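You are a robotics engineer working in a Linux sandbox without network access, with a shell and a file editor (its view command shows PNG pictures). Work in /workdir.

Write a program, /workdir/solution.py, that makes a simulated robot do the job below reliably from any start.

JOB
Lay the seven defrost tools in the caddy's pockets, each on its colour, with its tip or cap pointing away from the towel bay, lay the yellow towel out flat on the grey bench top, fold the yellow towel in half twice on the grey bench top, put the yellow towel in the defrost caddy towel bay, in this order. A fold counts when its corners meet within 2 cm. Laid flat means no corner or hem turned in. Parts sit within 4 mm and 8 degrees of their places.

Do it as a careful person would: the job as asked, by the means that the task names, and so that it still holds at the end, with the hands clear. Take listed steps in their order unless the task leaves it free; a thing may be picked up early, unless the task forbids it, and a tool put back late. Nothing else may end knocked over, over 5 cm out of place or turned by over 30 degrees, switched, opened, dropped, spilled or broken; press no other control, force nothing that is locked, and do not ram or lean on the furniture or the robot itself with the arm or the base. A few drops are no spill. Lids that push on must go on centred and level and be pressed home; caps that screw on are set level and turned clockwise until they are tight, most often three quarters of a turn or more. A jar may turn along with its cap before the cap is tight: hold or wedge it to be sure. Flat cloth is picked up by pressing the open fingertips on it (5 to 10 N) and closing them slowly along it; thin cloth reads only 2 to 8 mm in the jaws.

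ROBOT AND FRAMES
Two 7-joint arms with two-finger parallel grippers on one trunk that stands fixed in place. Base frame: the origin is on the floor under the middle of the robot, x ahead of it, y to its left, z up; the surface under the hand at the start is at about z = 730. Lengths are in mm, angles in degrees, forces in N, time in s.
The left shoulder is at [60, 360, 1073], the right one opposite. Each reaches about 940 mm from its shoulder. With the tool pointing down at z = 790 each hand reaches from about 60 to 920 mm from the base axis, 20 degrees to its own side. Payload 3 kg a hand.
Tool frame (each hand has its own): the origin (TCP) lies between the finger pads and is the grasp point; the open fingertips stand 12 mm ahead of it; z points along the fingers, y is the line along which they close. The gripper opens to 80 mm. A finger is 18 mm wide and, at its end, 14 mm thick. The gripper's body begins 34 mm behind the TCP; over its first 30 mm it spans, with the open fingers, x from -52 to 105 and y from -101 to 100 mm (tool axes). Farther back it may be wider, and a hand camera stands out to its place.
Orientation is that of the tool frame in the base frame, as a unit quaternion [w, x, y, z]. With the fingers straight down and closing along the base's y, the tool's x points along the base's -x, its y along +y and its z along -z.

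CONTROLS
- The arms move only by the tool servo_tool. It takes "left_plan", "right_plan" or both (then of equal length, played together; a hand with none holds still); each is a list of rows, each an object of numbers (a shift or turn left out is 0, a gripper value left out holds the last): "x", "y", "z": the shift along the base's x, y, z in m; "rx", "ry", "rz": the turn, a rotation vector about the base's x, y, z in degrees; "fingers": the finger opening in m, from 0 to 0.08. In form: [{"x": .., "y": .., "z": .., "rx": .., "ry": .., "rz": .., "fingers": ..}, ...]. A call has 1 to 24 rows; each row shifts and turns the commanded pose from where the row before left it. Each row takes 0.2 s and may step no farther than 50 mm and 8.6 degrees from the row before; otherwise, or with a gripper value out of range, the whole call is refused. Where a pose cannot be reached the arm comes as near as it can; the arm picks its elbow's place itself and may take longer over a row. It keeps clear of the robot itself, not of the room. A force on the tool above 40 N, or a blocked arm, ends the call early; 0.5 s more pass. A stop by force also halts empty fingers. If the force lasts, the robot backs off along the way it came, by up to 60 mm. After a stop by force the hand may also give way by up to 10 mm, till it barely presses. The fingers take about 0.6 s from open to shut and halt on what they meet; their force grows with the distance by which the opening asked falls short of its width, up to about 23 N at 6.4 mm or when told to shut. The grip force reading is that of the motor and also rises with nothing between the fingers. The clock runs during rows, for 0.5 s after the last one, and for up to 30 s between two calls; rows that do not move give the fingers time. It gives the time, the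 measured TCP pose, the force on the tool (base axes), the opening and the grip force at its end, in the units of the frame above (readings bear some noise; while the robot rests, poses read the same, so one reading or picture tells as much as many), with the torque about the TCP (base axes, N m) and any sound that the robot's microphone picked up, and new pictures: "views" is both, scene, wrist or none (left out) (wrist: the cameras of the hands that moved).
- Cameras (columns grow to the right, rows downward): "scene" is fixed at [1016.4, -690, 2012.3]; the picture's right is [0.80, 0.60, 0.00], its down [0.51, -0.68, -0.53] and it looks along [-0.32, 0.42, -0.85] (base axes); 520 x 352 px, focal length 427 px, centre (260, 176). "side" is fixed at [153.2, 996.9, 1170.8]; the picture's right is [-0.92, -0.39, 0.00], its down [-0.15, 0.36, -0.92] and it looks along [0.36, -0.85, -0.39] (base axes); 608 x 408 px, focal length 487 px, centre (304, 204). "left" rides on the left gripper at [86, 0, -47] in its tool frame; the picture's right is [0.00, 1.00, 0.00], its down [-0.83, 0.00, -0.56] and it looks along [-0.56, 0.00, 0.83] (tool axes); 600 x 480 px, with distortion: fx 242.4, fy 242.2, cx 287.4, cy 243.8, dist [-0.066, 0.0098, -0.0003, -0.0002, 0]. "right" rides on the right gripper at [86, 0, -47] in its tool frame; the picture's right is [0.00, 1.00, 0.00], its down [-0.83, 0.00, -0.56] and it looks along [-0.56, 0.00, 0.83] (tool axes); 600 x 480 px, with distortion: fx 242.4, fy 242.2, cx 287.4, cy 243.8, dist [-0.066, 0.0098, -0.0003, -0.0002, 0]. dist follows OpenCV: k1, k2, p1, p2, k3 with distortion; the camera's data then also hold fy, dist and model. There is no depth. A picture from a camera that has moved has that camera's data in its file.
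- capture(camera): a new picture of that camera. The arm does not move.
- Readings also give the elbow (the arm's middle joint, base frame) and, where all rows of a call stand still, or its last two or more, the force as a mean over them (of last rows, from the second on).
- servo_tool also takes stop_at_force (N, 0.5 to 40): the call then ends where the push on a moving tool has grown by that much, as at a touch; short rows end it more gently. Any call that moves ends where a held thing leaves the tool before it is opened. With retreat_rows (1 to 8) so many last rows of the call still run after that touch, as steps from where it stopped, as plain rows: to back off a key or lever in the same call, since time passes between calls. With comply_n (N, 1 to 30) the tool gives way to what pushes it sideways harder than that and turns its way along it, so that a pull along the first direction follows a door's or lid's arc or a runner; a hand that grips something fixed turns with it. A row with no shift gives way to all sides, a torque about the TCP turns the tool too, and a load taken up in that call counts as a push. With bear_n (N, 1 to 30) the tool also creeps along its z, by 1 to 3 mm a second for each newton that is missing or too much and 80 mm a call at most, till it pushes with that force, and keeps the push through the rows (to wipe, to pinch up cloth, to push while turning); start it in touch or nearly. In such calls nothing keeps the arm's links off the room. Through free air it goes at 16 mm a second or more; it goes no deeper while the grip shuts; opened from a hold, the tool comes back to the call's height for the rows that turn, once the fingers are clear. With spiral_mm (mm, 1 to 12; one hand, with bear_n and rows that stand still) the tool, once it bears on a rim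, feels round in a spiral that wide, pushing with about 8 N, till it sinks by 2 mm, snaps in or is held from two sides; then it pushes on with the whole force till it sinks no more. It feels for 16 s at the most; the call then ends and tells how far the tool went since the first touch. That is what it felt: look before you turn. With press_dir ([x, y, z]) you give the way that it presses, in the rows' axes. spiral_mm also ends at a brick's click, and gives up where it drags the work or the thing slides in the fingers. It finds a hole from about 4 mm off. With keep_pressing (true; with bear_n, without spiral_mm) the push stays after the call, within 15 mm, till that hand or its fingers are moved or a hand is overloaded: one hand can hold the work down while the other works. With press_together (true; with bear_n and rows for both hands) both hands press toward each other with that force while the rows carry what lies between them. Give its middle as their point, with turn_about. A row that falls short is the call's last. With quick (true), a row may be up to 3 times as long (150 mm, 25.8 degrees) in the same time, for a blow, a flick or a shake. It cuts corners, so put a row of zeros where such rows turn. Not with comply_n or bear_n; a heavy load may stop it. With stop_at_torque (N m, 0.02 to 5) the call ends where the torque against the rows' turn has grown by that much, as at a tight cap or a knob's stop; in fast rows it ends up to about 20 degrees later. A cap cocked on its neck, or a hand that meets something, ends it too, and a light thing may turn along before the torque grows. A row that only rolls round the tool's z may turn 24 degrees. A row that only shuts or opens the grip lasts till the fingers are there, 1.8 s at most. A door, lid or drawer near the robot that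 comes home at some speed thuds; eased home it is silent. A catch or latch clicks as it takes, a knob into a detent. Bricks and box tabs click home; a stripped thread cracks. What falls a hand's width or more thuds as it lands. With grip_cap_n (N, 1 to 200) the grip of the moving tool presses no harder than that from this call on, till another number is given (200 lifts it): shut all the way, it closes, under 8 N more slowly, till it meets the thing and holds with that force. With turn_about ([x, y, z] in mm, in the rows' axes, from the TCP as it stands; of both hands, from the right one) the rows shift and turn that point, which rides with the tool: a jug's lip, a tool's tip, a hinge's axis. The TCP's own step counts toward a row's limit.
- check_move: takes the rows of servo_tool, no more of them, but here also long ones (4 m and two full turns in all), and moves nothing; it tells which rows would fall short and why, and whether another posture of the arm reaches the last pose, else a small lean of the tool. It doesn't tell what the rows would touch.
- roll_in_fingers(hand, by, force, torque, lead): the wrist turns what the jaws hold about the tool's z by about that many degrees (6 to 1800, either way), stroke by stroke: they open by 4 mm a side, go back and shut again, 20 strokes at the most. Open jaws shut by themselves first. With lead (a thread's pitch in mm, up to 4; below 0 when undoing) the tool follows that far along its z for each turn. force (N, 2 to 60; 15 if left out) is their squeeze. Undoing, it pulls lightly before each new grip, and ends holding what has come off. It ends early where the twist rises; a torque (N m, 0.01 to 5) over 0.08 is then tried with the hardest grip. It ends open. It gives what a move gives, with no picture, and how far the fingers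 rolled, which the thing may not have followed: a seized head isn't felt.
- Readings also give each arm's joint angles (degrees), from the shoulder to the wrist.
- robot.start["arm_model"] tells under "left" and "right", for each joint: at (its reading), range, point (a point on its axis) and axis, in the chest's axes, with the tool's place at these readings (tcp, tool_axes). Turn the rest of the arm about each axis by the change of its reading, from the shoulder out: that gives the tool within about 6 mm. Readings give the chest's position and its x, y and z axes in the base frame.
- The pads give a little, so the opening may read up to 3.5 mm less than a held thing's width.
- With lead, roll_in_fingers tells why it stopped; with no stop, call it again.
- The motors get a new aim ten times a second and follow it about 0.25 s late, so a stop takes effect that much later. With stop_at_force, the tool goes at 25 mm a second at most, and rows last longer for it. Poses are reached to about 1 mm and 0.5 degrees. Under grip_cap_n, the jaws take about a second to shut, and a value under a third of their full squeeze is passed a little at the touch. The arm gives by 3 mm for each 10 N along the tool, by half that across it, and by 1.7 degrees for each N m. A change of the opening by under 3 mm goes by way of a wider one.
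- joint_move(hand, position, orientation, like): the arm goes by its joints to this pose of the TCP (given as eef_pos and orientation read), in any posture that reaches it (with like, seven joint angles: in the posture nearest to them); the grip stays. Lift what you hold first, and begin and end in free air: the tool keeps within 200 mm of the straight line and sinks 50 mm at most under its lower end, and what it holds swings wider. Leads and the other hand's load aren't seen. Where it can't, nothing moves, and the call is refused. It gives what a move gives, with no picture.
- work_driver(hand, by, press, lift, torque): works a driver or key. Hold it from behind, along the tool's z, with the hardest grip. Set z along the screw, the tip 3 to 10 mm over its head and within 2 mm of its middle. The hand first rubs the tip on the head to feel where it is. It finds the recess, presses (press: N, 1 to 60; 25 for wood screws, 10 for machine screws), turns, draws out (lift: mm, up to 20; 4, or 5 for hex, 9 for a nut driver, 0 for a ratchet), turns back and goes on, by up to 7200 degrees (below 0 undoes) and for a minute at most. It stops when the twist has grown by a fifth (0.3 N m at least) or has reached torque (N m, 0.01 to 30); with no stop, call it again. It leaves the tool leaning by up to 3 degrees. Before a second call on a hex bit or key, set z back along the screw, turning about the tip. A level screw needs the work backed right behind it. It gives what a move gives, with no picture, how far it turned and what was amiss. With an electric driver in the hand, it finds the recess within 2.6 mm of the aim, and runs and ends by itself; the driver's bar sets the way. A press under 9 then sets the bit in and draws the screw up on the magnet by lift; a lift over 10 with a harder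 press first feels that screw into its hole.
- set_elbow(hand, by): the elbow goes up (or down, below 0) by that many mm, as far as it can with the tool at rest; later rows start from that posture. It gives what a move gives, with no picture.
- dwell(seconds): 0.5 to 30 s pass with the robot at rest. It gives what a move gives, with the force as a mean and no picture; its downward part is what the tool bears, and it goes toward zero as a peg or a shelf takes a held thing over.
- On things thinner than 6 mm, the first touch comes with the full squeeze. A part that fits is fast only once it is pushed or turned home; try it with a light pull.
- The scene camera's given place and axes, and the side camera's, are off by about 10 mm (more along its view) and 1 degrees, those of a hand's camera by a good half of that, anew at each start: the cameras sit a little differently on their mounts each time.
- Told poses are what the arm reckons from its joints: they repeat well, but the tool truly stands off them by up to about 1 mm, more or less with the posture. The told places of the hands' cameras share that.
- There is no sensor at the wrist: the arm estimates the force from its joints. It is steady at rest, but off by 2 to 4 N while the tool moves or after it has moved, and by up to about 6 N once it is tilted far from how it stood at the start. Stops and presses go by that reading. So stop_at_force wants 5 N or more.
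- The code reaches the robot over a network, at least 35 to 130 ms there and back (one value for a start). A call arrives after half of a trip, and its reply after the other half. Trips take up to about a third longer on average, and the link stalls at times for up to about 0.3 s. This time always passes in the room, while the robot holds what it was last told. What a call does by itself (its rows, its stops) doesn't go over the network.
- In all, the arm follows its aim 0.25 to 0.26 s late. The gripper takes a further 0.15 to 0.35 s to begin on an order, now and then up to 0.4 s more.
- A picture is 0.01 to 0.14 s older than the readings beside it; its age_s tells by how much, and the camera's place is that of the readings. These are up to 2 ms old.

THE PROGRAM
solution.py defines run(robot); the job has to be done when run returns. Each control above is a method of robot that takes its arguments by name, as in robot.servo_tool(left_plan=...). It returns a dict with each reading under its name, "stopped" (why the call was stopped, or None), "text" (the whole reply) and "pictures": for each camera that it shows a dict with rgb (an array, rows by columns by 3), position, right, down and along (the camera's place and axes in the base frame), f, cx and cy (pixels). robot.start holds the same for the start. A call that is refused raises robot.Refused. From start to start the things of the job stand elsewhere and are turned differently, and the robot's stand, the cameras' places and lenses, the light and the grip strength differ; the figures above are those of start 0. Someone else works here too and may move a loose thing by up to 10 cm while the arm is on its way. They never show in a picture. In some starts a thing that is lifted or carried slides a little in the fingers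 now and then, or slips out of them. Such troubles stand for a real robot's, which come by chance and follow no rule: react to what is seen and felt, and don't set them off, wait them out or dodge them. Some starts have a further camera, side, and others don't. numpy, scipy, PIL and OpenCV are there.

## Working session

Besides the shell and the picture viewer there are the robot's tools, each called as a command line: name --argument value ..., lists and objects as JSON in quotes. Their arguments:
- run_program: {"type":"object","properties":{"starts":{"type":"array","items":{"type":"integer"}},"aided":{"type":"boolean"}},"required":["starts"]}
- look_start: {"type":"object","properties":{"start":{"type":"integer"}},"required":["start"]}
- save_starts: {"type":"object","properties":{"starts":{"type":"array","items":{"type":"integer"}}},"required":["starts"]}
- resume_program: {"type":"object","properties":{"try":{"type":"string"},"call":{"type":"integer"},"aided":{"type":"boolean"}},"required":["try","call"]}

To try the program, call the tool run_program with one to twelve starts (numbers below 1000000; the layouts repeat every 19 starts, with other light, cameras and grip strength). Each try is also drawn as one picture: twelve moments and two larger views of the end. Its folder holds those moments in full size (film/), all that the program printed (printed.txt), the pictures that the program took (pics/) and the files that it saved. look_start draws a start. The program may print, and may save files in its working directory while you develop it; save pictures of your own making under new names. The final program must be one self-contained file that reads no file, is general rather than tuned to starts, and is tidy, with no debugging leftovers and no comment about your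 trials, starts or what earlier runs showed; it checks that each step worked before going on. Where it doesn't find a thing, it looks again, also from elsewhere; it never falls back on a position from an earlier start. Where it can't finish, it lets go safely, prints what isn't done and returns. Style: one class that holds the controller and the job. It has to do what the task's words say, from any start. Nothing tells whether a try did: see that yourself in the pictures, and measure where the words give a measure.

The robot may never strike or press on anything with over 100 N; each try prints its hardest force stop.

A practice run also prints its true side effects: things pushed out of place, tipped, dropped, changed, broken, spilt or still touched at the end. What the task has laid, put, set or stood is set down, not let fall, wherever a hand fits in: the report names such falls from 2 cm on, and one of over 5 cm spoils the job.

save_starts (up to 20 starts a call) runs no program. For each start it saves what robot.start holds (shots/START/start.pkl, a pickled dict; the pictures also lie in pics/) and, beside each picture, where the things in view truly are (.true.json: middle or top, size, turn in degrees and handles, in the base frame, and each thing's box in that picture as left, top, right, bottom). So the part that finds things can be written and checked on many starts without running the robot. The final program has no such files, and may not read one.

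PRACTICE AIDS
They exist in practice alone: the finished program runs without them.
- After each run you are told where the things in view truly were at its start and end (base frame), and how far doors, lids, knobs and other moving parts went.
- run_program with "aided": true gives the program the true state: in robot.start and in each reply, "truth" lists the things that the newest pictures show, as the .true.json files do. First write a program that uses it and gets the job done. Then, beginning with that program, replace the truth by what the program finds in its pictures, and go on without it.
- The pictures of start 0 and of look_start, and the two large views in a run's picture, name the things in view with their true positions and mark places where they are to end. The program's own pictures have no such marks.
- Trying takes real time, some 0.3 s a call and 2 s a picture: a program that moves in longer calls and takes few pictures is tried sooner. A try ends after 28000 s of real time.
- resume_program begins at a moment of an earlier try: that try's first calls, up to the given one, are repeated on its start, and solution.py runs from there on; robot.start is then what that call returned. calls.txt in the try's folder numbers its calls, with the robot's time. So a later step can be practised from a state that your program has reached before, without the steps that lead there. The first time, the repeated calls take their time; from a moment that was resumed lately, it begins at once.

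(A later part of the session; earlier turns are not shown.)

```bash
cd /workdir; mkdir -p dev; cat > dev/summ.py <<'E'
import json,glob,pickle,sys
for s in range(19):
    th={}
    for f in glob.glob(f'shots/{s}/pics/*.true.json'):
        for t in json.load(open(f))['things']: th[t['name']]=t
    d=pickle.load(open(f'shots/{s}/start.pkl','rb'))
    print('==',s,d['left_eef_pos'],d['right_eef_pos'],d['chest position'],list(d['pictures']), d['pictures']['left']['f'],d['pictures']['left']['rgb'].shape,d['pictures']['scene']['position'],d['pictures']['scene']['rgb'].shape)
    for n,t in sorted(th.items()):
        print('   ',n,{k:v for k,v in t.items() if k not in('name','box','corners')})
E
python3 dev/summ.py
```

```text
== 0 [473.2, 199.6, 1085.2] [537.1, -192.8, 1030.4] [0.0, 0.0, 1073.1] ['scene', 'right', 'left', 'side'] 242.4 (480, 600, 3) [1016.4 -690.  2012.3] (352, 520, 3)
    de-icer spray {'centre': [448.0, 415.0, 749.0], 'size': [34.0, 100.0, 22.0], 'yaw': 0.0, 'tilt': 0, 'foot_top_z': [738.0, 760.0]}
    defrost caddy {'centre': [535.0, 170.0, 742.0], 'size': [270.0, 350.0, 24.0], 'yaw': -90.0, 'tilt': 0, 'foot_top_z': [730.0, 754.0]}
    defrost caddy towel bay {'top': [463.0, 170.0, 734.0], 'size': [252.0, 190.0], 'yaw': -90.0}
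    door wedge {'centre': [517.0, 375.0, 750.0], 'size': [22.0, 50.0, 24.0], 'yaw': 163.0, 'tilt': 0, 'foot_top_z': [738.0, 762.0]}
    drain bung {'centre': [346.0, 532.0, 741.0], 'size': [22.0, 60.0, 22.0], 'yaw': 14.0, 'tilt': 0, 'foot_top_z': [730.0, 752.0]}
    frost scraper {'centre': [599.0, 486.0, 748.0], 'size': [40.0, 120.0, 20.0], 'yaw': -26.0, 'tilt': 0, 'foot_top_z': [738.0, 758.0]}
    grey bench top {'top': [725.0, -275.0, 730.0], 'size': [2010.0, 830.0], 'yaw': -90.0}
    probe thermometer {'centre': [678.0, 415.0, 748.0], 'size': [28.0, 110.0, 20.0], 'yaw': 0.0, 'tilt': 0, 'foot_top_z': [738.0, 758.0]}
    seal brush {'centre': [326.0, 402.0, 739.0], 'size': [18.0, 120.0, 30.0], 'yaw': 167.0, 'tilt': 90, 'foot_top_z': [730.0, 748.0]}
    seal wax stick {'centre': [502.0, 492.0, 748.0], 'size': [24.0, 80.0, 20.0], 'yaw': 165.0, 'tilt': 12, 'foot_top_z': [729.0, 766.0]}
    tool board {'centre': [535.0, 415.0, 734.0], 'size': [160.0, 350.0, 8.0], 'yaw': -90.0, 'tilt': 0, 'foot_top_z': [730.0, 738.0]}
    yellow towel {'centre': [744.0, -425.0, 758.0], 'top_z': 825.0, 'own_corners': [[692.0, -334.0, 736.0], [745.0, -450.0, 733.0], [787.0, -548.0, 733.0], [691.0, -367.0, 760.0]], 'lies_open': 0.19}
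== 1 [528.0, 255.9, 1010.2] [573.4, -257.8, 1042.8] [0.1, -0.1, 1073.1] ['scene', 'right', 'left', 'side'] 242.4 (480, 600, 3) [ 833.9  750.5 1651.2] (352, 520, 3)
    de-icer spray {'centre': [448.0, 415.0, 749.0], 'size': [34.0, 100.0, 22.0], 'yaw': 0.0, 'tilt': 0, 'foot_top_z': [738.0, 760.0]}
    defrost caddy {'centre': [535.0, 170.0, 742.0], 'size': [270.0, 350.0, 24.0], 'yaw': -90.0, 'tilt': 0, 'foot_top_z': [730.0, 754.0]}
    defrost caddy towel bay {'top': [463.0, 170.0, 734.0], 'size': [252.0, 190.0], 'yaw': -90.0}
    door wedge {'centre': [625.0, 370.0, 750.0], 'size': [22.0, 50.0, 24.0], 'yaw': 0.0, 'tilt': 0, 'foot_top_z': [738.0, 762.0]}
    drain bung {'centre': [637.0, 568.0, 741.0], 'size': [22.0, 60.0, 22.0], 'yaw': -31.0, 'tilt': 0, 'foot_top_z': [730.0, 752.0]}
    frost scraper {'centre': [565.0, 415.0, 748.0], 'size': [40.0, 120.0, 20.0], 'yaw': 0.0, 'tilt': 0, 'foot_top_z': [738.0, 758.0]}
    grey bench top {'top': [725.0, -275.0, 730.0], 'size': [2010.0, 830.0], 'yaw': -90.0}
    leaflet {'centre': [883.0, 150.0, 863.0], 'size': [420.0, 193.0, 265.0], 'yaw': -101.0, 'tilt': 0, 'foot_top_z': [730.0, 995.0]}
    probe thermometer {'centre': [678.0, 415.0, 748.0], 'size': [28.0, 110.0, 20.0], 'yaw': 0.0, 'tilt': 0, 'foot_top_z': [738.0, 758.0]}
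    seal brush {'centre': [334.0, 398.0, 748.0], 'size': [18.0, 120.0, 30.0], 'yaw': 21.0, 'tilt': 8, 'foot_top_z': [730.0, 767.0]}
    seal wax stick {'centre': [503.0, 530.0, 740.0], 'size': [24.0, 80.0, 20.0], 'yaw': 100.0, 'tilt': 0, 'foot_top_z': [730.0, 750.0]}
    tool board {'centre': [535.0, 415.0, 734.0], 'size': [160.0, 350.0, 8.0], 'yaw': -90.0, 'tilt': 0, 'foot_top_z': [730.0, 738.0]}
    yellow towel {'centre': [694.0, -405.0, 755.0], 'top_z': 816.0, 'own_corners': [[593.0, -375.0, 739.0], [705.0, -418.0, 733.0], [794.0, -495.0, 733.0], [617.0, -382.0, 749.0]], 'lies_open': 0.22}
== 2 [604.0, 300.6, 1041.7] [552.7, -201.6, 1031.0] [-0.0, -0.1, 1073.0] ['scene', 'right', 'left', 'side'] 242.4 (480, 600, 3) [ 915.7 -557.2 1698.1] (352, 520, 3)
    de-icer spray {'centre': [436.0, 413.0, 749.0], 'size': [34.0, 100.0, 22.0], 'yaw': 2.0, 'tilt': 0, 'foot_top_z': [738.0, 760.0]}
    defrost caddy {'centre': [535.0, 170.0, 742.0], 'size': [270.0, 350.0, 24.0], 'yaw': -90.0, 'tilt': 0, 'foot_top_z': [730.0, 754.0]}
    defrost caddy towel bay {'top': [463.0, 170.0, 734.0], 'size': [252.0, 190.0], 'yaw': -90.0}
    door wedge {'centre': [557.0, 557.0, 742.0], 'size': [22.0, 50.0, 24.0], 'yaw': 136.0, 'tilt': 0, 'foot_top_z': [730.0, 754.0]}
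    drain bung {'centre': [625.0, 390.0, 749.0], 'size': [22.0, 60.0, 22.0], 'yaw': 138.0, 'tilt': 0, 'foot_top_z': [738.0, 760.0]}
    frost scraper {'centre': [553.0, 418.0, 748.0], 'size': [40.0, 120.0, 20.0], 'yaw': 2.0, 'tilt': 0, 'foot_top_z': [738.0, 758.0]}
    grey bench top {'top': [725.0, -275.0, 730.0], 'size': [2010.0, 830.0], 'yaw': -90.0}
    leaflet {'centre': [856.0, 184.0, 863.0], 'size': [420.0, 193.0, 265.0], 'yaw': -96.0, 'tilt': 0, 'foot_top_z': [730.0, 995.0]}
    probe thermometer {'centre': [398.0, 555.0, 740.0], 'size': [28.0, 110.0, 20.0], 'yaw': -85.0, 'tilt': 0, 'foot_top_z': [730.0, 750.0]}
    seal brush {'centre': [384.0, 411.0, 753.0], 'size': [18.0, 120.0, 30.0], 'yaw': 2.0, 'tilt': 0, 'foot_top_z': [738.0, 768.0]}
    seal wax stick {'centre': [635.0, 485.0, 748.0], 'size': [24.0, 80.0, 20.0], 'yaw': 68.0, 'tilt': 0, 'foot_top_z': [738.0, 758.0]}
    tool board {'centre': [523.0, 417.0, 734.0], 'size': [160.0, 350.0, 8.0], 'yaw': -88.0, 'tilt': 0, 'foot_top_z': [730.0, 738.0]}
    yellow towel {'centre': [681.0, -336.0, 758.0], 'top_z': 819.0, 'own_corners': [[629.0, -246.0, 734.0], [684.0, -360.0, 733.0], [724.0, -459.0, 733.0], [626.0, -273.0, 753.0]], 'lies_open': 0.19}
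== 3 [491.1, 272.7, 1026.2] [479.0, -190.2, 1043.8] [0.0, -0.1, 1072.9] ['scene', 'right', 'left', 'side'] 242.4 (480, 600, 3) [ 485.2  639.  1790.7] (352, 520, 3)
    de-icer spray {'centre': [583.0, 536.0, 745.0], 'size': [34.0, 100.0, 22.0], 'yaw': 7.0, 'tilt': 5, 'foot_top_z': [730.0, 760.0]}
    defrost caddy {'centre': [635.0, 170.0, 742.0], 'size': [270.0, 350.0, 24.0], 'yaw': -90.0, 'tilt': 0, 'foot_top_z': [730.0, 754.0]}
    defrost caddy towel bay {'top': [563.0, 170.0, 734.0], 'size': [252.0, 190.0], 'yaw': -90.0}
    door wedge {'centre': [684.0, 539.0, 742.0], 'size': [22.0, 50.0, 24.0], 'yaw': -11.0, 'tilt': 0, 'foot_top_z': [730.0, 754.0]}
    drain bung {'centre': [745.0, 564.0, 741.0], 'size': [22.0, 60.0, 22.0], 'yaw': -163.0, 'tilt': 0, 'foot_top_z': [730.0, 752.0]}
    frost scraper {'centre': [665.0, 415.0, 748.0], 'size': [40.0, 120.0, 20.0], 'yaw': 0.0, 'tilt': 0, 'foot_top_z': [738.0, 758.0]}
    grey bench top {'top': [825.0, -275.0, 730.0], 'size': [2010.0, 830.0], 'yaw': -90.0}
    probe thermometer {'centre': [778.0, 415.0, 748.0], 'size': [28.0, 110.0, 20.0], 'yaw': 0.0, 'tilt': 0, 'foot_top_z': [738.0, 758.0]}
    seal brush {'centre': [488.0, 460.0, 753.0], 'size': [18.0, 120.0, 30.0], 'yaw': -112.0, 'tilt': 0, 'foot_top_z': [738.0, 768.0]}
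    seal wax stick {'centre': [565.0, 396.0, 748.0], 'size': [24.0, 80.0, 20.0], 'yaw': -84.0, 'tilt': 0, 'foot_top_z': [738.0, 758.0]}
    tool board {'centre': [635.0, 415.0, 734.0], 'size': [160.0, 350.0, 8.0], 'yaw': -90.0, 'tilt': 0, 'foot_top_z': [730.0, 738.0]}
    yellow towel {'centre': [786.0, -356.0, 759.0], 'top_z': 826.0, 'own_corners': [[733.0, -265.0, 736.0], [789.0, -380.0, 733.0], [832.0, -476.0, 733.0], [734.0, -309.0, 770.0]], 'lies_open': 0.2}
== 4 [576.5, 227.0, 1088.5] [596.4, -186.6, 1081.4] [-0.2, 0.2, 1073.0] ['scene', 'right', 'left', 'side'] 242.4 (480, 600, 3) [1063.9 -483.8 1724.4] (352, 520, 3)
    de-icer spray {'centre': [560.0, 580.0, 741.0], 'size': [34.0, 100.0, 22.0], 'yaw': 36.0, 'tilt': 0, 'foot_top_z': [730.0, 752.0]}
    defrost caddy {'centre': [635.0, 170.0, 742.0], 'size': [270.0, 350.0, 24.0], 'yaw': -90.0, 'tilt': 0, 'foot_top_z': [730.0, 754.0]}
    defrost caddy towel bay {'top': [563.0, 170.0, 734.0], 'size': [252.0, 190.0], 'yaw': -90.0}
    door wedge {'centre': [450.0, 406.0, 747.0], 'size': [22.0, 50.0, 24.0], 'yaw': 141.0, 'tilt': 13, 'foot_top_z': [730.0, 764.0]}
    drain bung {'centre': [724.0, 447.0, 749.0], 'size': [22.0, 60.0, 22.0], 'yaw': 1.0, 'tilt': 0, 'foot_top_z': [738.0, 760.0]}
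    frost scraper {'centre': [664.0, 406.0, 748.0], 'size': [40.0, 120.0, 20.0], 'yaw': 1.0, 'tilt': 0, 'foot_top_z': [738.0, 758.0]}
    grey bench top {'top': [825.0, -275.0, 730.0], 'size': [2010.0, 830.0], 'yaw': -90.0}
    probe thermometer {'centre': [777.0, 408.0, 748.0], 'size': [28.0, 110.0, 20.0], 'yaw': 1.0, 'tilt': 0, 'foot_top_z': [738.0, 758.0]}
    seal brush {'centre': [485.0, 459.0, 753.0], 'size': [18.0, 120.0, 30.0], 'yaw': -88.0, 'tilt': 0, 'foot_top_z': [738.0, 768.0]}
    seal wax stick {'centre': [602.0, 405.0, 748.0], 'size': [24.0, 80.0, 20.0], 'yaw': 1.0, 'tilt': 0, 'foot_top_z': [738.0, 758.0]}
    tool board {'centre': [634.0, 406.0, 734.0], 'size': [160.0, 350.0, 8.0], 'yaw': -89.0, 'tilt': 0, 'foot_top_z': [730.0, 738.0]}
    yellow towel {'centre': [850.0, -343.0, 758.0], 'top_z': 825.0, 'own_corners': [[813.0, -245.0, 736.0], [851.0, -368.0, 733.0], [877.0, -471.0, 734.0], [804.0, -284.0, 762.0]], 'lies_open': 0.19}
== 5 [584.8, 286.9, 1017.6] [649.4, -188.0, 1009.9] [-0.1, 0.0, 1073.1] ['scene', 'right', 'left', 'side'] 242.4 (480, 600, 3) [  98.8 -806.1 1430.1] (352, 520, 3)
    de-icer spray {'centre': [425.0, 493.0, 748.0], 'size': [34.0, 100.0, 22.0], 'yaw': 3.0, 'tilt': 8, 'foot_top_z': [730.0, 766.0]}
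    defrost caddy {'centre': [535.0, 170.0, 742.0], 'size': [270.0, 350.0, 24.0], 'yaw': -90.0, 'tilt': 0, 'foot_top_z': [730.0, 754.0]}
    defrost caddy towel bay {'top': [463.0, 170.0, 734.0], 'size': [252.0, 190.0], 'yaw': -90.0}
    door wedge {'centre': [497.0, 380.0, 750.0], 'size': [22.0, 50.0, 24.0], 'yaw': -17.0, 'tilt': 0, 'foot_top_z': [738.0, 762.0]}
    drain bung {'centre': [658.0, 543.0, 741.0], 'size': [22.0, 60.0, 22.0], 'yaw': 93.0, 'tilt': 0, 'foot_top_z': [730.0, 752.0]}
    frost scraper {'centre': [600.0, 390.0, 748.0], 'size': [40.0, 120.0, 20.0], 'yaw': -163.0, 'tilt': 0, 'foot_top_z': [738.0, 758.0]}
    grey bench top {'top': [725.0, -275.0, 730.0], 'size': [2010.0, 830.0], 'yaw': -90.0}
    leaflet {'centre': [862.0, 194.0, 863.0], 'size': [420.0, 193.0, 265.0], 'yaw': -96.0, 'tilt': 0, 'foot_top_z': [730.0, 995.0]}
    probe thermometer {'centre': [676.0, 413.0, 748.0], 'size': [28.0, 110.0, 20.0], 'yaw': 1.0, 'tilt': 0, 'foot_top_z': [738.0, 758.0]}
    seal brush {'centre': [340.0, 407.0, 750.0], 'size': [18.0, 120.0, 30.0], 'yaw': -41.0, 'tilt': 7, 'foot_top_z': [729.0, 771.0]}
    seal wax stick {'centre': [542.0, 564.0, 740.0], 'size': [24.0, 80.0, 20.0], 'yaw': -69.0, 'tilt': 0, 'foot_top_z': [730.0, 750.0]}
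    tool board {'centre': [533.0, 411.0, 734.0], 'size': [160.0, 350.0, 8.0], 'yaw': -89.0, 'tilt': 0, 'foot_top_z': [730.0, 738.0]}
    yellow towel {'centre': [633.0, -341.0, 757.0], 'top_z': 821.0, 'own_corners': [[545.0, -287.0, 736.0], [641.0, -359.0, 733.0], [712.0, -449.0, 733.0], [561.0, -300.0, 748.0]], 'lies_open': 0.21}
== 6 [478.7, 268.6, 1019.0] [596.4, -223.1, 1026.8] [-0.1, -0.2, 1073.1] ['scene', 'right', 'left', 'side'] 242.4 (480, 600, 3) [ 115.3  756.6 1602.7] (352, 520, 3)
    de-icer spray {'centre': [436.0, 515.0, 746.0], 'size': [34.0, 100.0, 22.0], 'yaw': 144.0, 'tilt': 6, 'foot_top_z': [730.0, 763.0]}
    defrost caddy {'centre': [485.0, 170.0, 742.0], 'size': [270.0, 350.0, 24.0], 'yaw': -90.0, 'tilt': 0, 'foot_top_z': [730.0, 754.0]}
    defrost caddy towel bay {'top': [413.0, 170.0, 734.0], 'size': [252.0, 190.0], 'yaw': -90.0}
    door wedge {'centre': [524.0, 320.0, 741.0], 'size': [22.0, 50.0, 24.0], 'yaw': 142.0, 'tilt': 90, 'foot_top_z': [730.0, 752.0]}
    drain bung {'centre': [274.0, 360.0, 741.0], 'size': [22.0, 60.0, 22.0], 'yaw': -22.0, 'tilt': 0, 'foot_top_z': [730.0, 752.0]}
    frost scraper {'centre': [520.0, 448.0, 748.0], 'size': [40.0, 120.0, 20.0], 'yaw': -2.0, 'tilt': 0, 'foot_top_z': [738.0, 758.0]}
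    grey bench top {'top': [675.0, -275.0, 730.0], 'size': [2010.0, 830.0], 'yaw': -90.0}
    leaflet {'centre': [809.0, 226.0, 863.0], 'size': [420.0, 193.0, 265.0], 'yaw': -87.0, 'tilt': 0, 'foot_top_z': [730.0, 995.0]}
    probe thermometer {'centre': [588.0, 493.0, 748.0], 'size': [28.0, 110.0, 20.0], 'yaw': -155.0, 'tilt': 9, 'foot_top_z': [729.0, 766.0]}
    seal brush {'centre': [330.0, 485.0, 753.0], 'size': [18.0, 120.0, 30.0], 'yaw': -178.0, 'tilt': 0, 'foot_top_z': [738.0, 768.0]}
    seal wax stick {'centre': [625.0, 380.0, 748.0], 'size': [24.0, 80.0, 20.0], 'yaw': 49.0, 'tilt': 0, 'foot_top_z': [738.0, 758.0]}
    tool board {'centre': [485.0, 415.0, 734.0], 'size': [160.0, 350.0, 8.0], 'yaw': -90.0, 'tilt': 0, 'foot_top_z': [730.0, 738.0]}
    yellow towel {'centre': [568.0, -374.0, 757.0], 'top_z': 817.0, 'own_corners': [[483.0, -318.0, 737.0], [579.0, -388.0, 733.0], [643.0, -483.0, 733.0], [505.0, -344.0, 756.0]], 'lies_open': 0.2}
== 7 [574.2, 232.6, 1102.8] [471.9, -252.7, 1008.6] [0.1, -0.0, 1073.0] ['scene', 'right', 'left', 'side'] 242.4 (480, 600, 3) [ 108.8 1119.7 1802. ] (352, 520, 3)
    de-icer spray {'centre': [594.0, 539.0, 741.0], 'size': [34.0, 100.0, 22.0], 'yaw': -47.0, 'tilt': 0, 'foot_top_z': [730.0, 752.0]}
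    defrost caddy {'centre': [485.0, 120.0, 742.0], 'size': [270.0, 350.0, 24.0], 'yaw': -90.0, 'tilt': 0, 'foot_top_z': [730.0, 754.0]}
    defrost caddy towel bay {'top': [413.0, 120.0, 734.0], 'size': [252.0, 190.0], 'yaw': -90.0}
    door wedge {'centre': [336.0, 295.0, 750.0], 'size': [22.0, 50.0, 24.0], 'yaw': -117.0, 'tilt': 0, 'foot_top_z': [738.0, 762.0]}
    drain bung {'centre': [289.0, 369.0, 745.0], 'size': [22.0, 60.0, 22.0], 'yaw': 106.0, 'tilt': 9, 'foot_top_z': [729.0, 761.0]}
    frost scraper {'centre': [521.0, 335.0, 748.0], 'size': [40.0, 120.0, 20.0], 'yaw': -177.0, 'tilt': 0, 'foot_top_z': [738.0, 758.0]}
    grey bench top {'top': [675.0, -325.0, 730.0], 'size': [2010.0, 830.0], 'yaw': -90.0}
    leaflet {'centre': [833.0, 93.0, 863.0], 'size': [420.0, 193.0, 265.0], 'yaw': -101.0, 'tilt': 0, 'foot_top_z': [730.0, 995.0]}
    probe thermometer {'centre': [628.0, 365.0, 748.0], 'size': [28.0, 110.0, 20.0], 'yaw': 0.0, 'tilt': 0, 'foot_top_z': [738.0, 758.0]}
    seal brush {'centre': [393.0, 513.0, 745.0], 'size': [18.0, 120.0, 30.0], 'yaw': -85.0, 'tilt': 0, 'foot_top_z': [730.0, 760.0]}
    seal wax stick {'centre': [404.0, 361.0, 748.0], 'size': [24.0, 80.0, 20.0], 'yaw': -105.0, 'tilt': 0, 'foot_top_z': [738.0, 758.0]}
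    tool board {'centre': [485.0, 365.0, 734.0], 'size': [160.0, 350.0, 8.0], 'yaw': -90.0, 'tilt': 0, 'foot_top_z': [730.0, 738.0]}
    yellow towel {'centre': [686.0, -401.0, 758.0], 'top_z': 818.0, 'own_corners': [[587.0, -367.0, 736.0], [700.0, -411.0, 733.0], [789.0, -485.0, 733.0], [613.0, -383.0, 753.0]], 'lies_open': 0.21}
== 8 [583.2, 308.0, 1029.5] [534.1, -277.9, 1063.3] [-0.1, -0.1, 1072.9] ['scene', 'right', 'left', 'side'] 242.4 (480, 600, 3) [  -8.4 1925.5 2215. ] (352, 520, 3)
    de-icer spray {'centre': [500.0, 432.0, 749.0], 'size': [34.0, 100.0, 22.0], 'yaw': -163.0, 'tilt': 0, 'foot_top_z': [738.0, 760.0]}
< truncated lines 112-147 >
... [585.0, 465.0, 734.0], 'size': [160.0, 350.0, 8.0], 'yaw': -90.0, 'tilt': 0, 'foot_top_z': [730.0, 738.0]}
    yellow towel {'centre': [723.0, -322.0, 758.0], 'top_z': 825.0, 'own_corners': [[658.0, -241.0, 736.0], [730.0, -347.0, 733.0], [787.0, -434.0, 733.0], [662.0, -278.0, 759.0]], 'lies_open': 0.2}
== 11 [484.0, 175.1, 1028.8] [615.2, -257.6, 1104.3] [-0.1, 0.1, 1073.1] ['scene', 'right', 'left', 'side'] 242.4 (480, 600, 3) [ 289.   841.9 2066.9] (352, 520, 3)
    de-icer spray {'centre': [580.0, 412.0, 749.0], 'size': [34.0, 100.0, 22.0], 'yaw': -31.0, 'tilt': 0, 'foot_top_z': [738.0, 760.0]}
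    defrost caddy {'centre': [635.0, 170.0, 742.0], 'size': [270.0, 350.0, 24.0], 'yaw': -90.0, 'tilt': 0, 'foot_top_z': [730.0, 754.0]}
    defrost caddy towel bay {'top': [563.0, 170.0, 734.0], 'size': [252.0, 190.0], 'yaw': -90.0}
    door wedge {'centre': [728.0, 397.0, 750.0], 'size': [22.0, 50.0, 24.0], 'yaw': -6.0, 'tilt': 0, 'foot_top_z': [738.0, 762.0]}
    drain bung {'centre': [702.0, 589.0, 741.0], 'size': [22.0, 60.0, 22.0], 'yaw': 153.0, 'tilt': 0, 'foot_top_z': [730.0, 752.0]}
    frost scraper {'centre': [665.0, 415.0, 748.0], 'size': [40.0, 120.0, 20.0], 'yaw': 0.0, 'tilt': 0, 'foot_top_z': [738.0, 758.0]}
    grey bench top {'top': [825.0, -275.0, 730.0], 'size': [2010.0, 830.0], 'yaw': -90.0}
    probe thermometer {'centre': [782.0, 509.0, 746.0], 'size': [28.0, 110.0, 20.0], 'yaw': -19.0, 'tilt': 7, 'foot_top_z': [729.0, 762.0]}
    seal brush {'centre': [447.0, 418.0, 750.0], 'size': [18.0, 120.0, 30.0], 'yaw': 37.0, 'tilt': 8, 'foot_top_z': [729.0, 772.0]}
    seal wax stick {'centre': [527.0, 509.0, 743.0], 'size': [24.0, 80.0, 20.0], 'yaw': -96.0, 'tilt': 26, 'foot_top_z': [729.0, 757.0]}
    tool board {'centre': [635.0, 415.0, 734.0], 'size': [160.0, 350.0, 8.0], 'yaw': -90.0, 'tilt': 0, 'foot_top_z': [730.0, 738.0]}
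    yellow towel {'centre': [753.0, -400.0, 757.0], 'top_z': 814.0, 'own_corners': [[673.0, -333.0, 736.0], [757.0, -418.0, 733.0], [820.0, -514.0, 733.0], [695.0, -365.0, 763.0]], 'lies_open': 0.21}
== 12 [504.6, 121.5, 1049.9] [502.3, -200.5, 1066.8] [0.0, -0.0, 1072.8] ['scene', 'right', 'left', 'side'] 242.4 (480, 600, 3) [ -11.5 -780.2 1471.6] (352, 520, 3)
    de-icer spray {'centre': [398.0, 365.0, 749.0], 'size': [34.0, 100.0, 22.0], 'yaw': 0.0, 'tilt': 0, 'foot_top_z': [738.0, 760.0]}
    defrost caddy {'centre': [485.0, 120.0, 742.0], 'size': [270.0, 350.0, 24.0], 'yaw': -90.0, 'tilt': 0, 'foot_top_z': [730.0, 754.0]}
    defrost caddy towel bay {'top': [413.0, 120.0, 734.0], 'size': [252.0, 190.0], 'yaw': -90.0}
    door wedge {'centre': [463.0, 488.0, 742.0], 'size': [22.0, 50.0, 24.0], 'yaw': -19.0, 'tilt': 0, 'foot_top_z': [730.0, 754.0]}
    drain bung {'centre': [624.0, 488.0, 741.0], 'size': [22.0, 60.0, 22.0], 'yaw': -102.0, 'tilt': 0, 'foot_top_z': [730.0, 752.0]}
    frost scraper {'centre': [515.0, 365.0, 748.0], 'size': [40.0, 120.0, 20.0], 'yaw': 0.0, 'tilt': 0, 'foot_top_z': [738.0, 758.0]}
    grey bench top {'top': [675.0, -325.0, 730.0], 'size': [2010.0, 830.0], 'yaw': -90.0}
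    leaflet {'centre': [826.0, 127.0, 863.0], 'size': [420.0, 193.0, 265.0], 'yaw': -82.0, 'tilt': 0, 'foot_top_z': [730.0, 995.0]}
    probe thermometer {'centre': [628.0, 365.0, 748.0], 'size': [28.0, 110.0, 20.0], 'yaw': 0.0, 'tilt': 0, 'foot_top_z': [738.0, 758.0]}
    seal brush {'centre': [305.0, 377.0, 752.0], 'size': [18.0, 120.0, 30.0], 'yaw': -54.0, 'tilt': 8, 'foot_top_z': [729.0, 774.0]}
    seal wax stick {'centre': [564.0, 315.0, 748.0], 'size': [24.0, 80.0, 20.0], 'yaw': -4.0, 'tilt': 0, 'foot_top_z': [738.0, 758.0]}
    tool board {'centre': [485.0, 365.0, 734.0], 'size': [160.0, 350.0, 8.0], 'yaw': -90.0, 'tilt': 0, 'foot_top_z': [730.0, 738.0]}
    yellow towel {'centre': [619.0, -425.0, 756.0], 'top_z': 818.0, 'own_corners': [[542.0, -353.0, 736.0], [623.0, -442.0, 733.0], [680.0, -541.0, 733.0], [560.0, -383.0, 758.0]], 'lies_open': 0.21}
== 13 [614.6, 289.9, 1085.4] [486.0, -197.5, 1085.3] [0.1, -0.1, 1073.0] ['scene', 'right', 'left', 'side'] 242.4 (480, 600, 3) [ 251.7 1207.7 1681.7] (352, 520, 3)
    de-icer spray {'centre': [485.0, 379.0, 749.0], 'size': [34.0, 100.0, 22.0], 'yaw': 3.0, 'tilt': 0, 'foot_top_z': [738.0, 760.0]}
    defrost caddy {'centre': [585.0, 120.0, 742.0], 'size': [270.0, 350.0, 24.0], 'yaw': -90.0, 'tilt': 0, 'foot_top_z': [730.0, 754.0]}
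    defrost caddy towel bay {'top': [513.0, 120.0, 734.0], 'size': [252.0, 190.0], 'yaw': -90.0}
    door wedge {'centre': [467.0, 521.0, 742.0], 'size': [22.0, 50.0, 24.0], 'yaw': -139.0, 'tilt': 0, 'foot_top_z': [730.0, 754.0]}
    drain bung {'centre': [536.0, 503.0, 741.0], 'size': [22.0, 60.0, 22.0], 'yaw': -150.0, 'tilt': 0, 'foot_top_z': [730.0, 752.0]}
    frost scraper {'centre': [614.0, 373.0, 748.0], 'size': [40.0, 120.0, 20.0], 'yaw': 3.0, 'tilt': 0, 'foot_top_z': [738.0, 758.0]}
    grey bench top {'top': [775.0, -325.0, 730.0], 'size': [2010.0, 830.0], 'yaw': -90.0}
    leaflet {'centre': [922.0, 129.0, 863.0], 'size': [420.0, 193.0, 265.0], 'yaw': -104.0, 'tilt': 0, 'foot_top_z': [730.0, 995.0]}
    probe thermometer {'centre': [752.0, 447.0, 748.0], 'size': [28.0, 110.0, 20.0], 'yaw': -95.0, 'tilt': 0, 'foot_top_z': [738.0, 758.0]}
    seal brush {'centre': [446.0, 364.0, 753.0], 'size': [18.0, 120.0, 30.0], 'yaw': 3.0, 'tilt': 0, 'foot_top_z': [738.0, 768.0]}
    seal wax stick {'centre': [646.0, 523.0, 740.0], 'size': [24.0, 80.0, 20.0], 'yaw': 171.0, 'tilt': 0, 'foot_top_z': [730.0, 750.0]}
    tool board {'centre': [584.0, 371.0, 734.0], 'size': [160.0, 350.0, 8.0], 'yaw': -87.0, 'tilt': 0, 'foot_top_z': [730.0, 738.0]}
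    yellow towel {'centre': [733.0, -473.0, 756.0], 'top_z': 815.0, 'own_corners': [[654.0, -403.0, 736.0], [737.0, -491.0, 733.0], [797.0, -588.0, 733.0], [674.0, -435.0, 761.0]], 'lies_open': 0.22}
== 14 [520.7, 260.6, 1091.2] [492.5, -220.1, 1045.9] [0.1, 0.0, 1073.0] ['scene', 'right', 'left', 'side'] 242.4 (480, 600, 3) [ 121.6  846.6 1532.6] (352, 520, 3)
    de-icer spray {'centre': [425.0, 446.0, 749.0], 'size': [34.0, 100.0, 22.0], 'yaw': 6.0, 'tilt': 0, 'foot_top_z': [738.0, 760.0]}
    defrost caddy {'centre': [535.0, 170.0, 742.0], 'size': [270.0, 350.0, 24.0], 'yaw': -90.0, 'tilt': 0, 'foot_top_z': [730.0, 754.0]}
    defrost caddy towel bay {'top': [463.0, 170.0, 734.0], 'size': [252.0, 190.0], 'yaw': -90.0}
    door wedge {'centre': [518.0, 450.0, 750.0], 'size': [22.0, 50.0, 24.0], 'yaw': 103.0, 'tilt': 0, 'foot_top_z': [738.0, 762.0]}
    drain bung {'centre': [594.0, 480.0, 749.0], 'size': [22.0, 60.0, 22.0], 'yaw': 92.0, 'tilt': 0, 'foot_top_z': [738.0, 760.0]}
    frost scraper {'centre': [592.0, 561.0, 740.0], 'size': [40.0, 120.0, 20.0], 'yaw': 80.0, 'tilt': 0, 'foot_top_z': [730.0, 750.0]}
    grey bench top {'top': [725.0, -275.0, 730.0], 'size': [2010.0, 830.0], 'yaw': -90.0}
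    probe thermometer {'centre': [678.0, 415.0, 748.0], 'size': [28.0, 110.0, 20.0], 'yaw': 0.0, 'tilt': 0, 'foot_top_z': [738.0, 758.0]}
    seal brush {'centre': [323.0, 454.0, 739.0], 'size': [18.0, 120.0, 30.0], 'yaw': -9.0, 'tilt': 90, 'foot_top_z': [730.0, 748.0]}
    seal wax stick {'centre': [522.0, 344.0, 748.0], 'size': [24.0, 80.0, 20.0], 'yaw': 111.0, 'tilt': 0, 'foot_top_z': [738.0, 758.0]}
    tool board {'centre': [535.0, 415.0, 734.0], 'size': [160.0, 350.0, 8.0], 'yaw': -90.0, 'tilt': 0, 'foot_top_z': [730.0, 738.0]}
    yellow towel {'centre': [626.0, -360.0, 759.0], 'top_z': 826.0, 'own_corners': [[562.0, -278.0, 736.0], [634.0, -383.0, 733.0], [691.0, -468.0, 733.0], [564.0, -316.0, 760.0]], 'lies_open': 0.19}
== 15 [586.1, 309.4, 1019.7] [550.3, -222.8, 1078.3] [-0.0, 0.0, 1073.0] ['scene', 'right', 'left', 'side'] 242.4 (480, 600, 3) [  30.7  794.7 1480.9] (352, 520, 3)
    de-icer spray {'centre': [450.0, 423.0, 745.0], 'size': [34.0, 100.0, 22.0], 'yaw': 173.0, 'tilt': 18, 'foot_top_z': [729.0, 762.0]}
    defrost caddy {'centre': [635.0, 170.0, 742.0], 'size': [270.0, 350.0, 24.0], 'yaw': -90.0, 'tilt': 0, 'foot_top_z': [730.0, 754.0]}
    defrost caddy towel bay {'top': [563.0, 170.0, 734.0], 'size': [252.0, 190.0], 'yaw': -90.0}
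    door wedge {'centre': [721.0, 366.0, 750.0], 'size': [22.0, 50.0, 24.0], 'yaw': -4.0, 'tilt': 0, 'foot_top_z': [738.0, 762.0]}
    drain bung {'centre': [599.0, 434.0, 749.0], 'size': [22.0, 60.0, 22.0], 'yaw': -13.0, 'tilt': 0, 'foot_top_z': [738.0, 760.0]}
    frost scraper {'centre': [665.0, 415.0, 748.0], 'size': [40.0, 120.0, 20.0], 'yaw': -4.0, 'tilt': 0, 'foot_top_z': [738.0, 758.0]}
    grey bench top {'top': [825.0, -275.0, 730.0], 'size': [2010.0, 830.0], 'yaw': -90.0}
    probe thermometer {'centre': [661.0, 585.0, 740.0], 'size': [28.0, 110.0, 20.0], 'yaw': 119.0, 'tilt': 0, 'foot_top_z': [730.0, 750.0]}
    seal brush {'centre': [496.0, 427.0, 753.0], 'size': [18.0, 120.0, 30.0], 'yaw': -4.0, 'tilt': 0, 'foot_top_z': [738.0, 768.0]}
    seal wax stick {'centre': [793.0, 517.0, 744.0], 'size': [24.0, 80.0, 20.0], 'yaw': 177.0, 'tilt': 6, 'foot_top_z': [730.0, 758.0]}
    tool board {'centre': [635.0, 417.0, 734.0], 'size': [160.0, 350.0, 8.0], 'yaw': -94.0, 'tilt': 0, 'foot_top_z': [730.0, 738.0]}
    yellow towel {'centre': [785.0, -393.0, 758.0], 'top_z': 823.0, 'own_corners': [[714.0, -317.0, 736.0], [793.0, -416.0, 733.0], [859.0, -498.0, 733.0], [722.0, -353.0, 762.0]], 'lies_open': 0.19}
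== 16 [489.5, 211.1, 1046.8] [552.5, -238.9, 1075.5] [-0.1, -0.2, 1073.2] ['scene', 'right', 'left', 'side'] 242.4 (480, 600, 3) [-453.4 -725.4 2247.5] (352, 520, 3)
    de-icer spray {'centre': [446.0, 385.0, 749.0], 'size': [34.0, 100.0, 22.0], 'yaw': -31.0, 'tilt': 0, 'foot_top_z': [738.0, 760.0]}
    defrost caddy {'centre': [585.0, 170.0, 742.0], 'size': [270.0, 350.0, 24.0], 'yaw': -90.0, 'tilt': 0, 'foot_top_z': [730.0, 754.0]}
    defrost caddy towel bay {'top': [513.0, 170.0, 734.0], 'size': [252.0, 190.0], 'yaw': -90.0}
    door wedge {'centre': [508.0, 520.0, 745.0], 'size': [22.0, 50.0, 24.0], 'yaw': 44.0, 'tilt': 24, 'foot_top_z': [730.0, 761.0]}
    drain bung {'centre': [670.0, 385.0, 749.0], 'size': [22.0, 60.0, 22.0], 'yaw': 129.0, 'tilt': 0, 'foot_top_z': [738.0, 760.0]}
    frost scraper {'centre': [721.0, 576.0, 740.0], 'size': [40.0, 120.0, 20.0], 'yaw': 61.0, 'tilt': 0, 'foot_top_z': [730.0, 750.0]}
    grey bench top {'top': [775.0, -275.0, 730.0], 'size': [2010.0, 830.0], 'yaw': -90.0}
    probe thermometer {'centre': [678.0, 463.0, 748.0], 'size': [28.0, 110.0, 20.0], 'yaw': 96.0, 'tilt': 0, 'foot_top_z': [738.0, 758.0]}
    seal brush {'centre': [593.0, 383.0, 753.0], 'size': [18.0, 120.0, 30.0], 'yaw': -1.0, 'tilt': 0, 'foot_top_z': [738.0, 768.0]}
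    seal wax stick {'centre': [553.0, 415.0, 748.0], 'size': [24.0, 80.0, 20.0], 'yaw': 0.0, 'tilt': 0, 'foot_top_z': [738.0, 758.0]}
    tool board {'centre': [585.0, 415.0, 734.0], 'size': [160.0, 350.0, 8.0], 'yaw': -90.0, 'tilt': 0, 'foot_top_z': [730.0, 738.0]}
    yellow towel {'centre': [706.0, -322.0, 756.0], 'top_z': 817.0, 'own_corners': [[613.0, -275.0, 735.0], [716.0, -337.0, 733.0], [795.0, -419.0, 733.0], [632.0, -299.0, 755.0]], 'lies_open': 0.21}
== 17 [546.8, 201.7, 1031.1] [614.1, -264.3, 1085.9] [-0.1, 0.1, 1073.1] ['scene', 'right', 'left', 'side'] 242.4 (480, 600, 3) [  11.5  710.1 1446.4] (352, 520, 3)
    de-icer spray {'centre': [493.0, 392.0, 749.0], 'size': [34.0, 100.0, 22.0], 'yaw': 174.0, 'tilt': 0, 'foot_top_z': [738.0, 760.0]}
    defrost caddy {'centre': [585.0, 120.0, 742.0], 'size': [270.0, 350.0, 24.0], 'yaw': -90.0, 'tilt': 0, 'foot_top_z': [730.0, 754.0]}
    defrost caddy towel bay {'top': [513.0, 120.0, 734.0], 'size': [252.0, 190.0], 'yaw': -90.0}
    door wedge {'centre': [737.0, 524.0, 742.0], 'size': [22.0, 50.0, 24.0], 'yaw': -180.0, 'tilt': 0, 'foot_top_z': [730.0, 754.0]}
    drain bung {'centre': [569.0, 476.0, 740.0], 'size': [22.0, 60.0, 22.0], 'yaw': -18.0, 'tilt': 90, 'foot_top_z': [726.0, 755.0]}
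    frost scraper {'centre': [615.0, 365.0, 748.0], 'size': [40.0, 120.0, 20.0], 'yaw': 0.0, 'tilt': 0, 'foot_top_z': [738.0, 758.0]}
    grey bench top {'top': [775.0, -325.0, 730.0], 'size': [2010.0, 830.0], 'yaw': -90.0}
    leaflet {'centre': [932.0, 175.0, 863.0], 'size': [420.0, 193.0, 265.0], 'yaw': -79.0, 'tilt': 0, 'foot_top_z': [730.0, 995.0]}
    probe thermometer {'centre': [726.0, 449.0, 746.0], 'size': [28.0, 110.0, 20.0], 'yaw': 110.0, 'tilt': 14, 'foot_top_z': [729.0, 763.0]}
    seal brush {'centre': [429.0, 402.0, 753.0], 'size': [18.0, 120.0, 30.0], 'yaw': 6.0, 'tilt': 0, 'foot_top_z': [738.0, 768.0]}
    seal wax stick {'centre': [381.0, 373.0, 740.0], 'size': [24.0, 80.0, 20.0], 'yaw': 177.0, 'tilt': 0, 'foot_top_z': [730.0, 750.0]}
    tool board {'centre': [585.0, 365.0, 734.0], 'size': [160.0, 350.0, 8.0], 'yaw': -90.0, 'tilt': 0, 'foot_top_z': [730.0, 738.0]}
    yellow towel {'centre': [798.0, -447.0, 757.0], 'top_z': 818.0, 'own_corners': [[706.0, -404.0, 735.0], [810.0, -463.0, 733.0], [891.0, -542.0, 733.0], [721.0, -422.0, 752.0]], 'lies_open': 0.21}
== 18 [585.9, 347.6, 1017.4] [518.2, -159.2, 1037.7] [-0.0, -0.0, 1073.0] ['scene', 'right', 'left', 'side'] 242.4 (480, 600, 3) [  31.2  837.7 1490.1] (352, 520, 3)
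    de-icer spray {'centre': [413.0, 455.0, 749.0], 'size': [34.0, 100.0, 22.0], 'yaw': -141.0, 'tilt': 0, 'foot_top_z': [738.0, 760.0]}
    defrost caddy {'centre': [535.0, 220.0, 742.0], 'size': [270.0, 350.0, 24.0], 'yaw': -90.0, 'tilt': 0, 'foot_top_z': [730.0, 754.0]}
    defrost caddy towel bay {'top': [463.0, 220.0, 734.0], 'size': [252.0, 190.0], 'yaw': -90.0}
    door wedge {'centre': [583.0, 582.0, 742.0], 'size': [22.0, 50.0, 24.0], 'yaw': -105.0, 'tilt': 0, 'foot_top_z': [730.0, 754.0]}
    drain bung {'centre': [659.0, 499.0, 749.0], 'size': [22.0, 60.0, 22.0], 'yaw': 27.0, 'tilt': 0, 'foot_top_z': [738.0, 760.0]}
    frost scraper {'centre': [649.0, 404.0, 748.0], 'size': [40.0, 120.0, 20.0], 'yaw': 73.0, 'tilt': 0, 'foot_top_z': [738.0, 758.0]}
    grey bench top {'top': [725.0, -225.0, 730.0], 'size': [2010.0, 830.0], 'yaw': -90.0}
    leaflet {'centre': [895.0, 169.0, 863.0], 'size': [420.0, 193.0, 265.0], 'yaw': -103.0, 'tilt': 0, 'foot_top_z': [730.0, 995.0]}
    probe thermometer {'centre': [412.0, 618.0, 740.0], 'size': [28.0, 110.0, 20.0], 'yaw': -76.0, 'tilt': 0, 'foot_top_z': [730.0, 750.0]}
    seal brush {'centre': [331.0, 458.0, 745.0], 'size': [18.0, 120.0, 30.0], 'yaw': -2.0, 'tilt': 0, 'foot_top_z': [730.0, 760.0]}
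    seal wax stick {'centre': [503.0, 465.0, 748.0], 'size': [24.0, 80.0, 20.0], 'yaw': 0.0, 'tilt': 0, 'foot_top_z': [738.0, 758.0]}
    tool board {'centre': [535.0, 465.0, 734.0], 'size': [160.0, 350.0, 8.0], 'yaw': -90.0, 'tilt': 0, 'foot_top_z': [730.0, 738.0]}
    yellow towel {'centre': [718.0, -285.0, 758.0], 'top_z': 823.0, 'own_corners': [[677.0, -190.0, 736.0], [720.0, -312.0, 733.0], [732.0, -424.0, 733.0], [674.0, -233.0, 758.0]], 'lies_open': 0.2}
```

look_start --start 6

```text
time: 0.0
left_eef_pos: [478.7, 268.6, 1019.0]
left_orientation: [0.0, 0.0, 1.0, 0.0]
left_contact_force: [0.0, 0.0, 0.0]
left_ft_torque: [0.0, 0.0, 0.0]
left_opening: 80.0
left_grasp_force: 0.0
left_joint angles: [5.5, -16.8, 6.7, 145.0, 2.5, 51.7, 10.4]
left_elbow: [46.1, 352.1, 1399.1]
right_eef_pos: [596.4, -223.1, 1026.8]
right_orientation: [0.0, 0.0, 1.0, 0.0]
right_contact_force: [0.0, 0.0, 0.0]
right_ft_torque: [0.0, 0.0, 0.0]
right_opening: 80.0
right_grasp_force: 0.1
right_joint angles: [9.2, 3.6, 5.2, 120.9, -0.4, 55.5, 14.6]
right_elbow: [160.0, -336.1, 1382.8]
chest position: [-0.1, -0.2, 1073.1]
chest axes: [[1.0, 0.0, 0.0], [0.0, 1.0, 0.0], [0.0, 0.0, 1.0]]
pictures: runs/002_start6/pics/000_scene.png, runs/002_start6/pics/000_right.png, runs/002_start6/pics/000_left.png, runs/002_start6/pics/000_side.png
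```

```bash
cd /workdir; cat > dev/mont.py <<'E'
import sys,cv2,numpy as np
def mont(files,cols,out,scale=1.0):
    ims=[cv2.imread(f) if isinstance(f,str) else f for f in files]
    ims=[cv2.resize(i,None,fx=scale,fy=scale,interpolation=cv2.INTER_AREA if scale<1 else cv2.INTER_CUBIC) for i in ims]
    h=max(i.shape[0] for i in ims);w=max(i.shape[1] for i in ims)
    rows=(len(ims)+cols-1)//cols
    M=np.zeros((rows*h,cols*w,3),np.uint8)
    for k,i in enumerate(ims):
        M[k//cols*h:k//cols*h+i.shape[0],k%cols*w:k%cols*w+i.shape[1]]=i
    cv2.imwrite(out,M)
if __name__=='__main__':
    mont(sys.argv[4:],int(sys.argv[2]),sys.argv[1],float(sys.argv[3]))
E
python3 dev/mont.py dev/m1.png 3 1.0 shots/{0,1,2,3,4,5,6,7,8}/pics/000_left.png; python3 dev/mont.py dev/m2.png 3 1.0 shots/{0,1,2,3,4,5,6,7,8}/pics/000_scene.png
```

```text
(no output)
```

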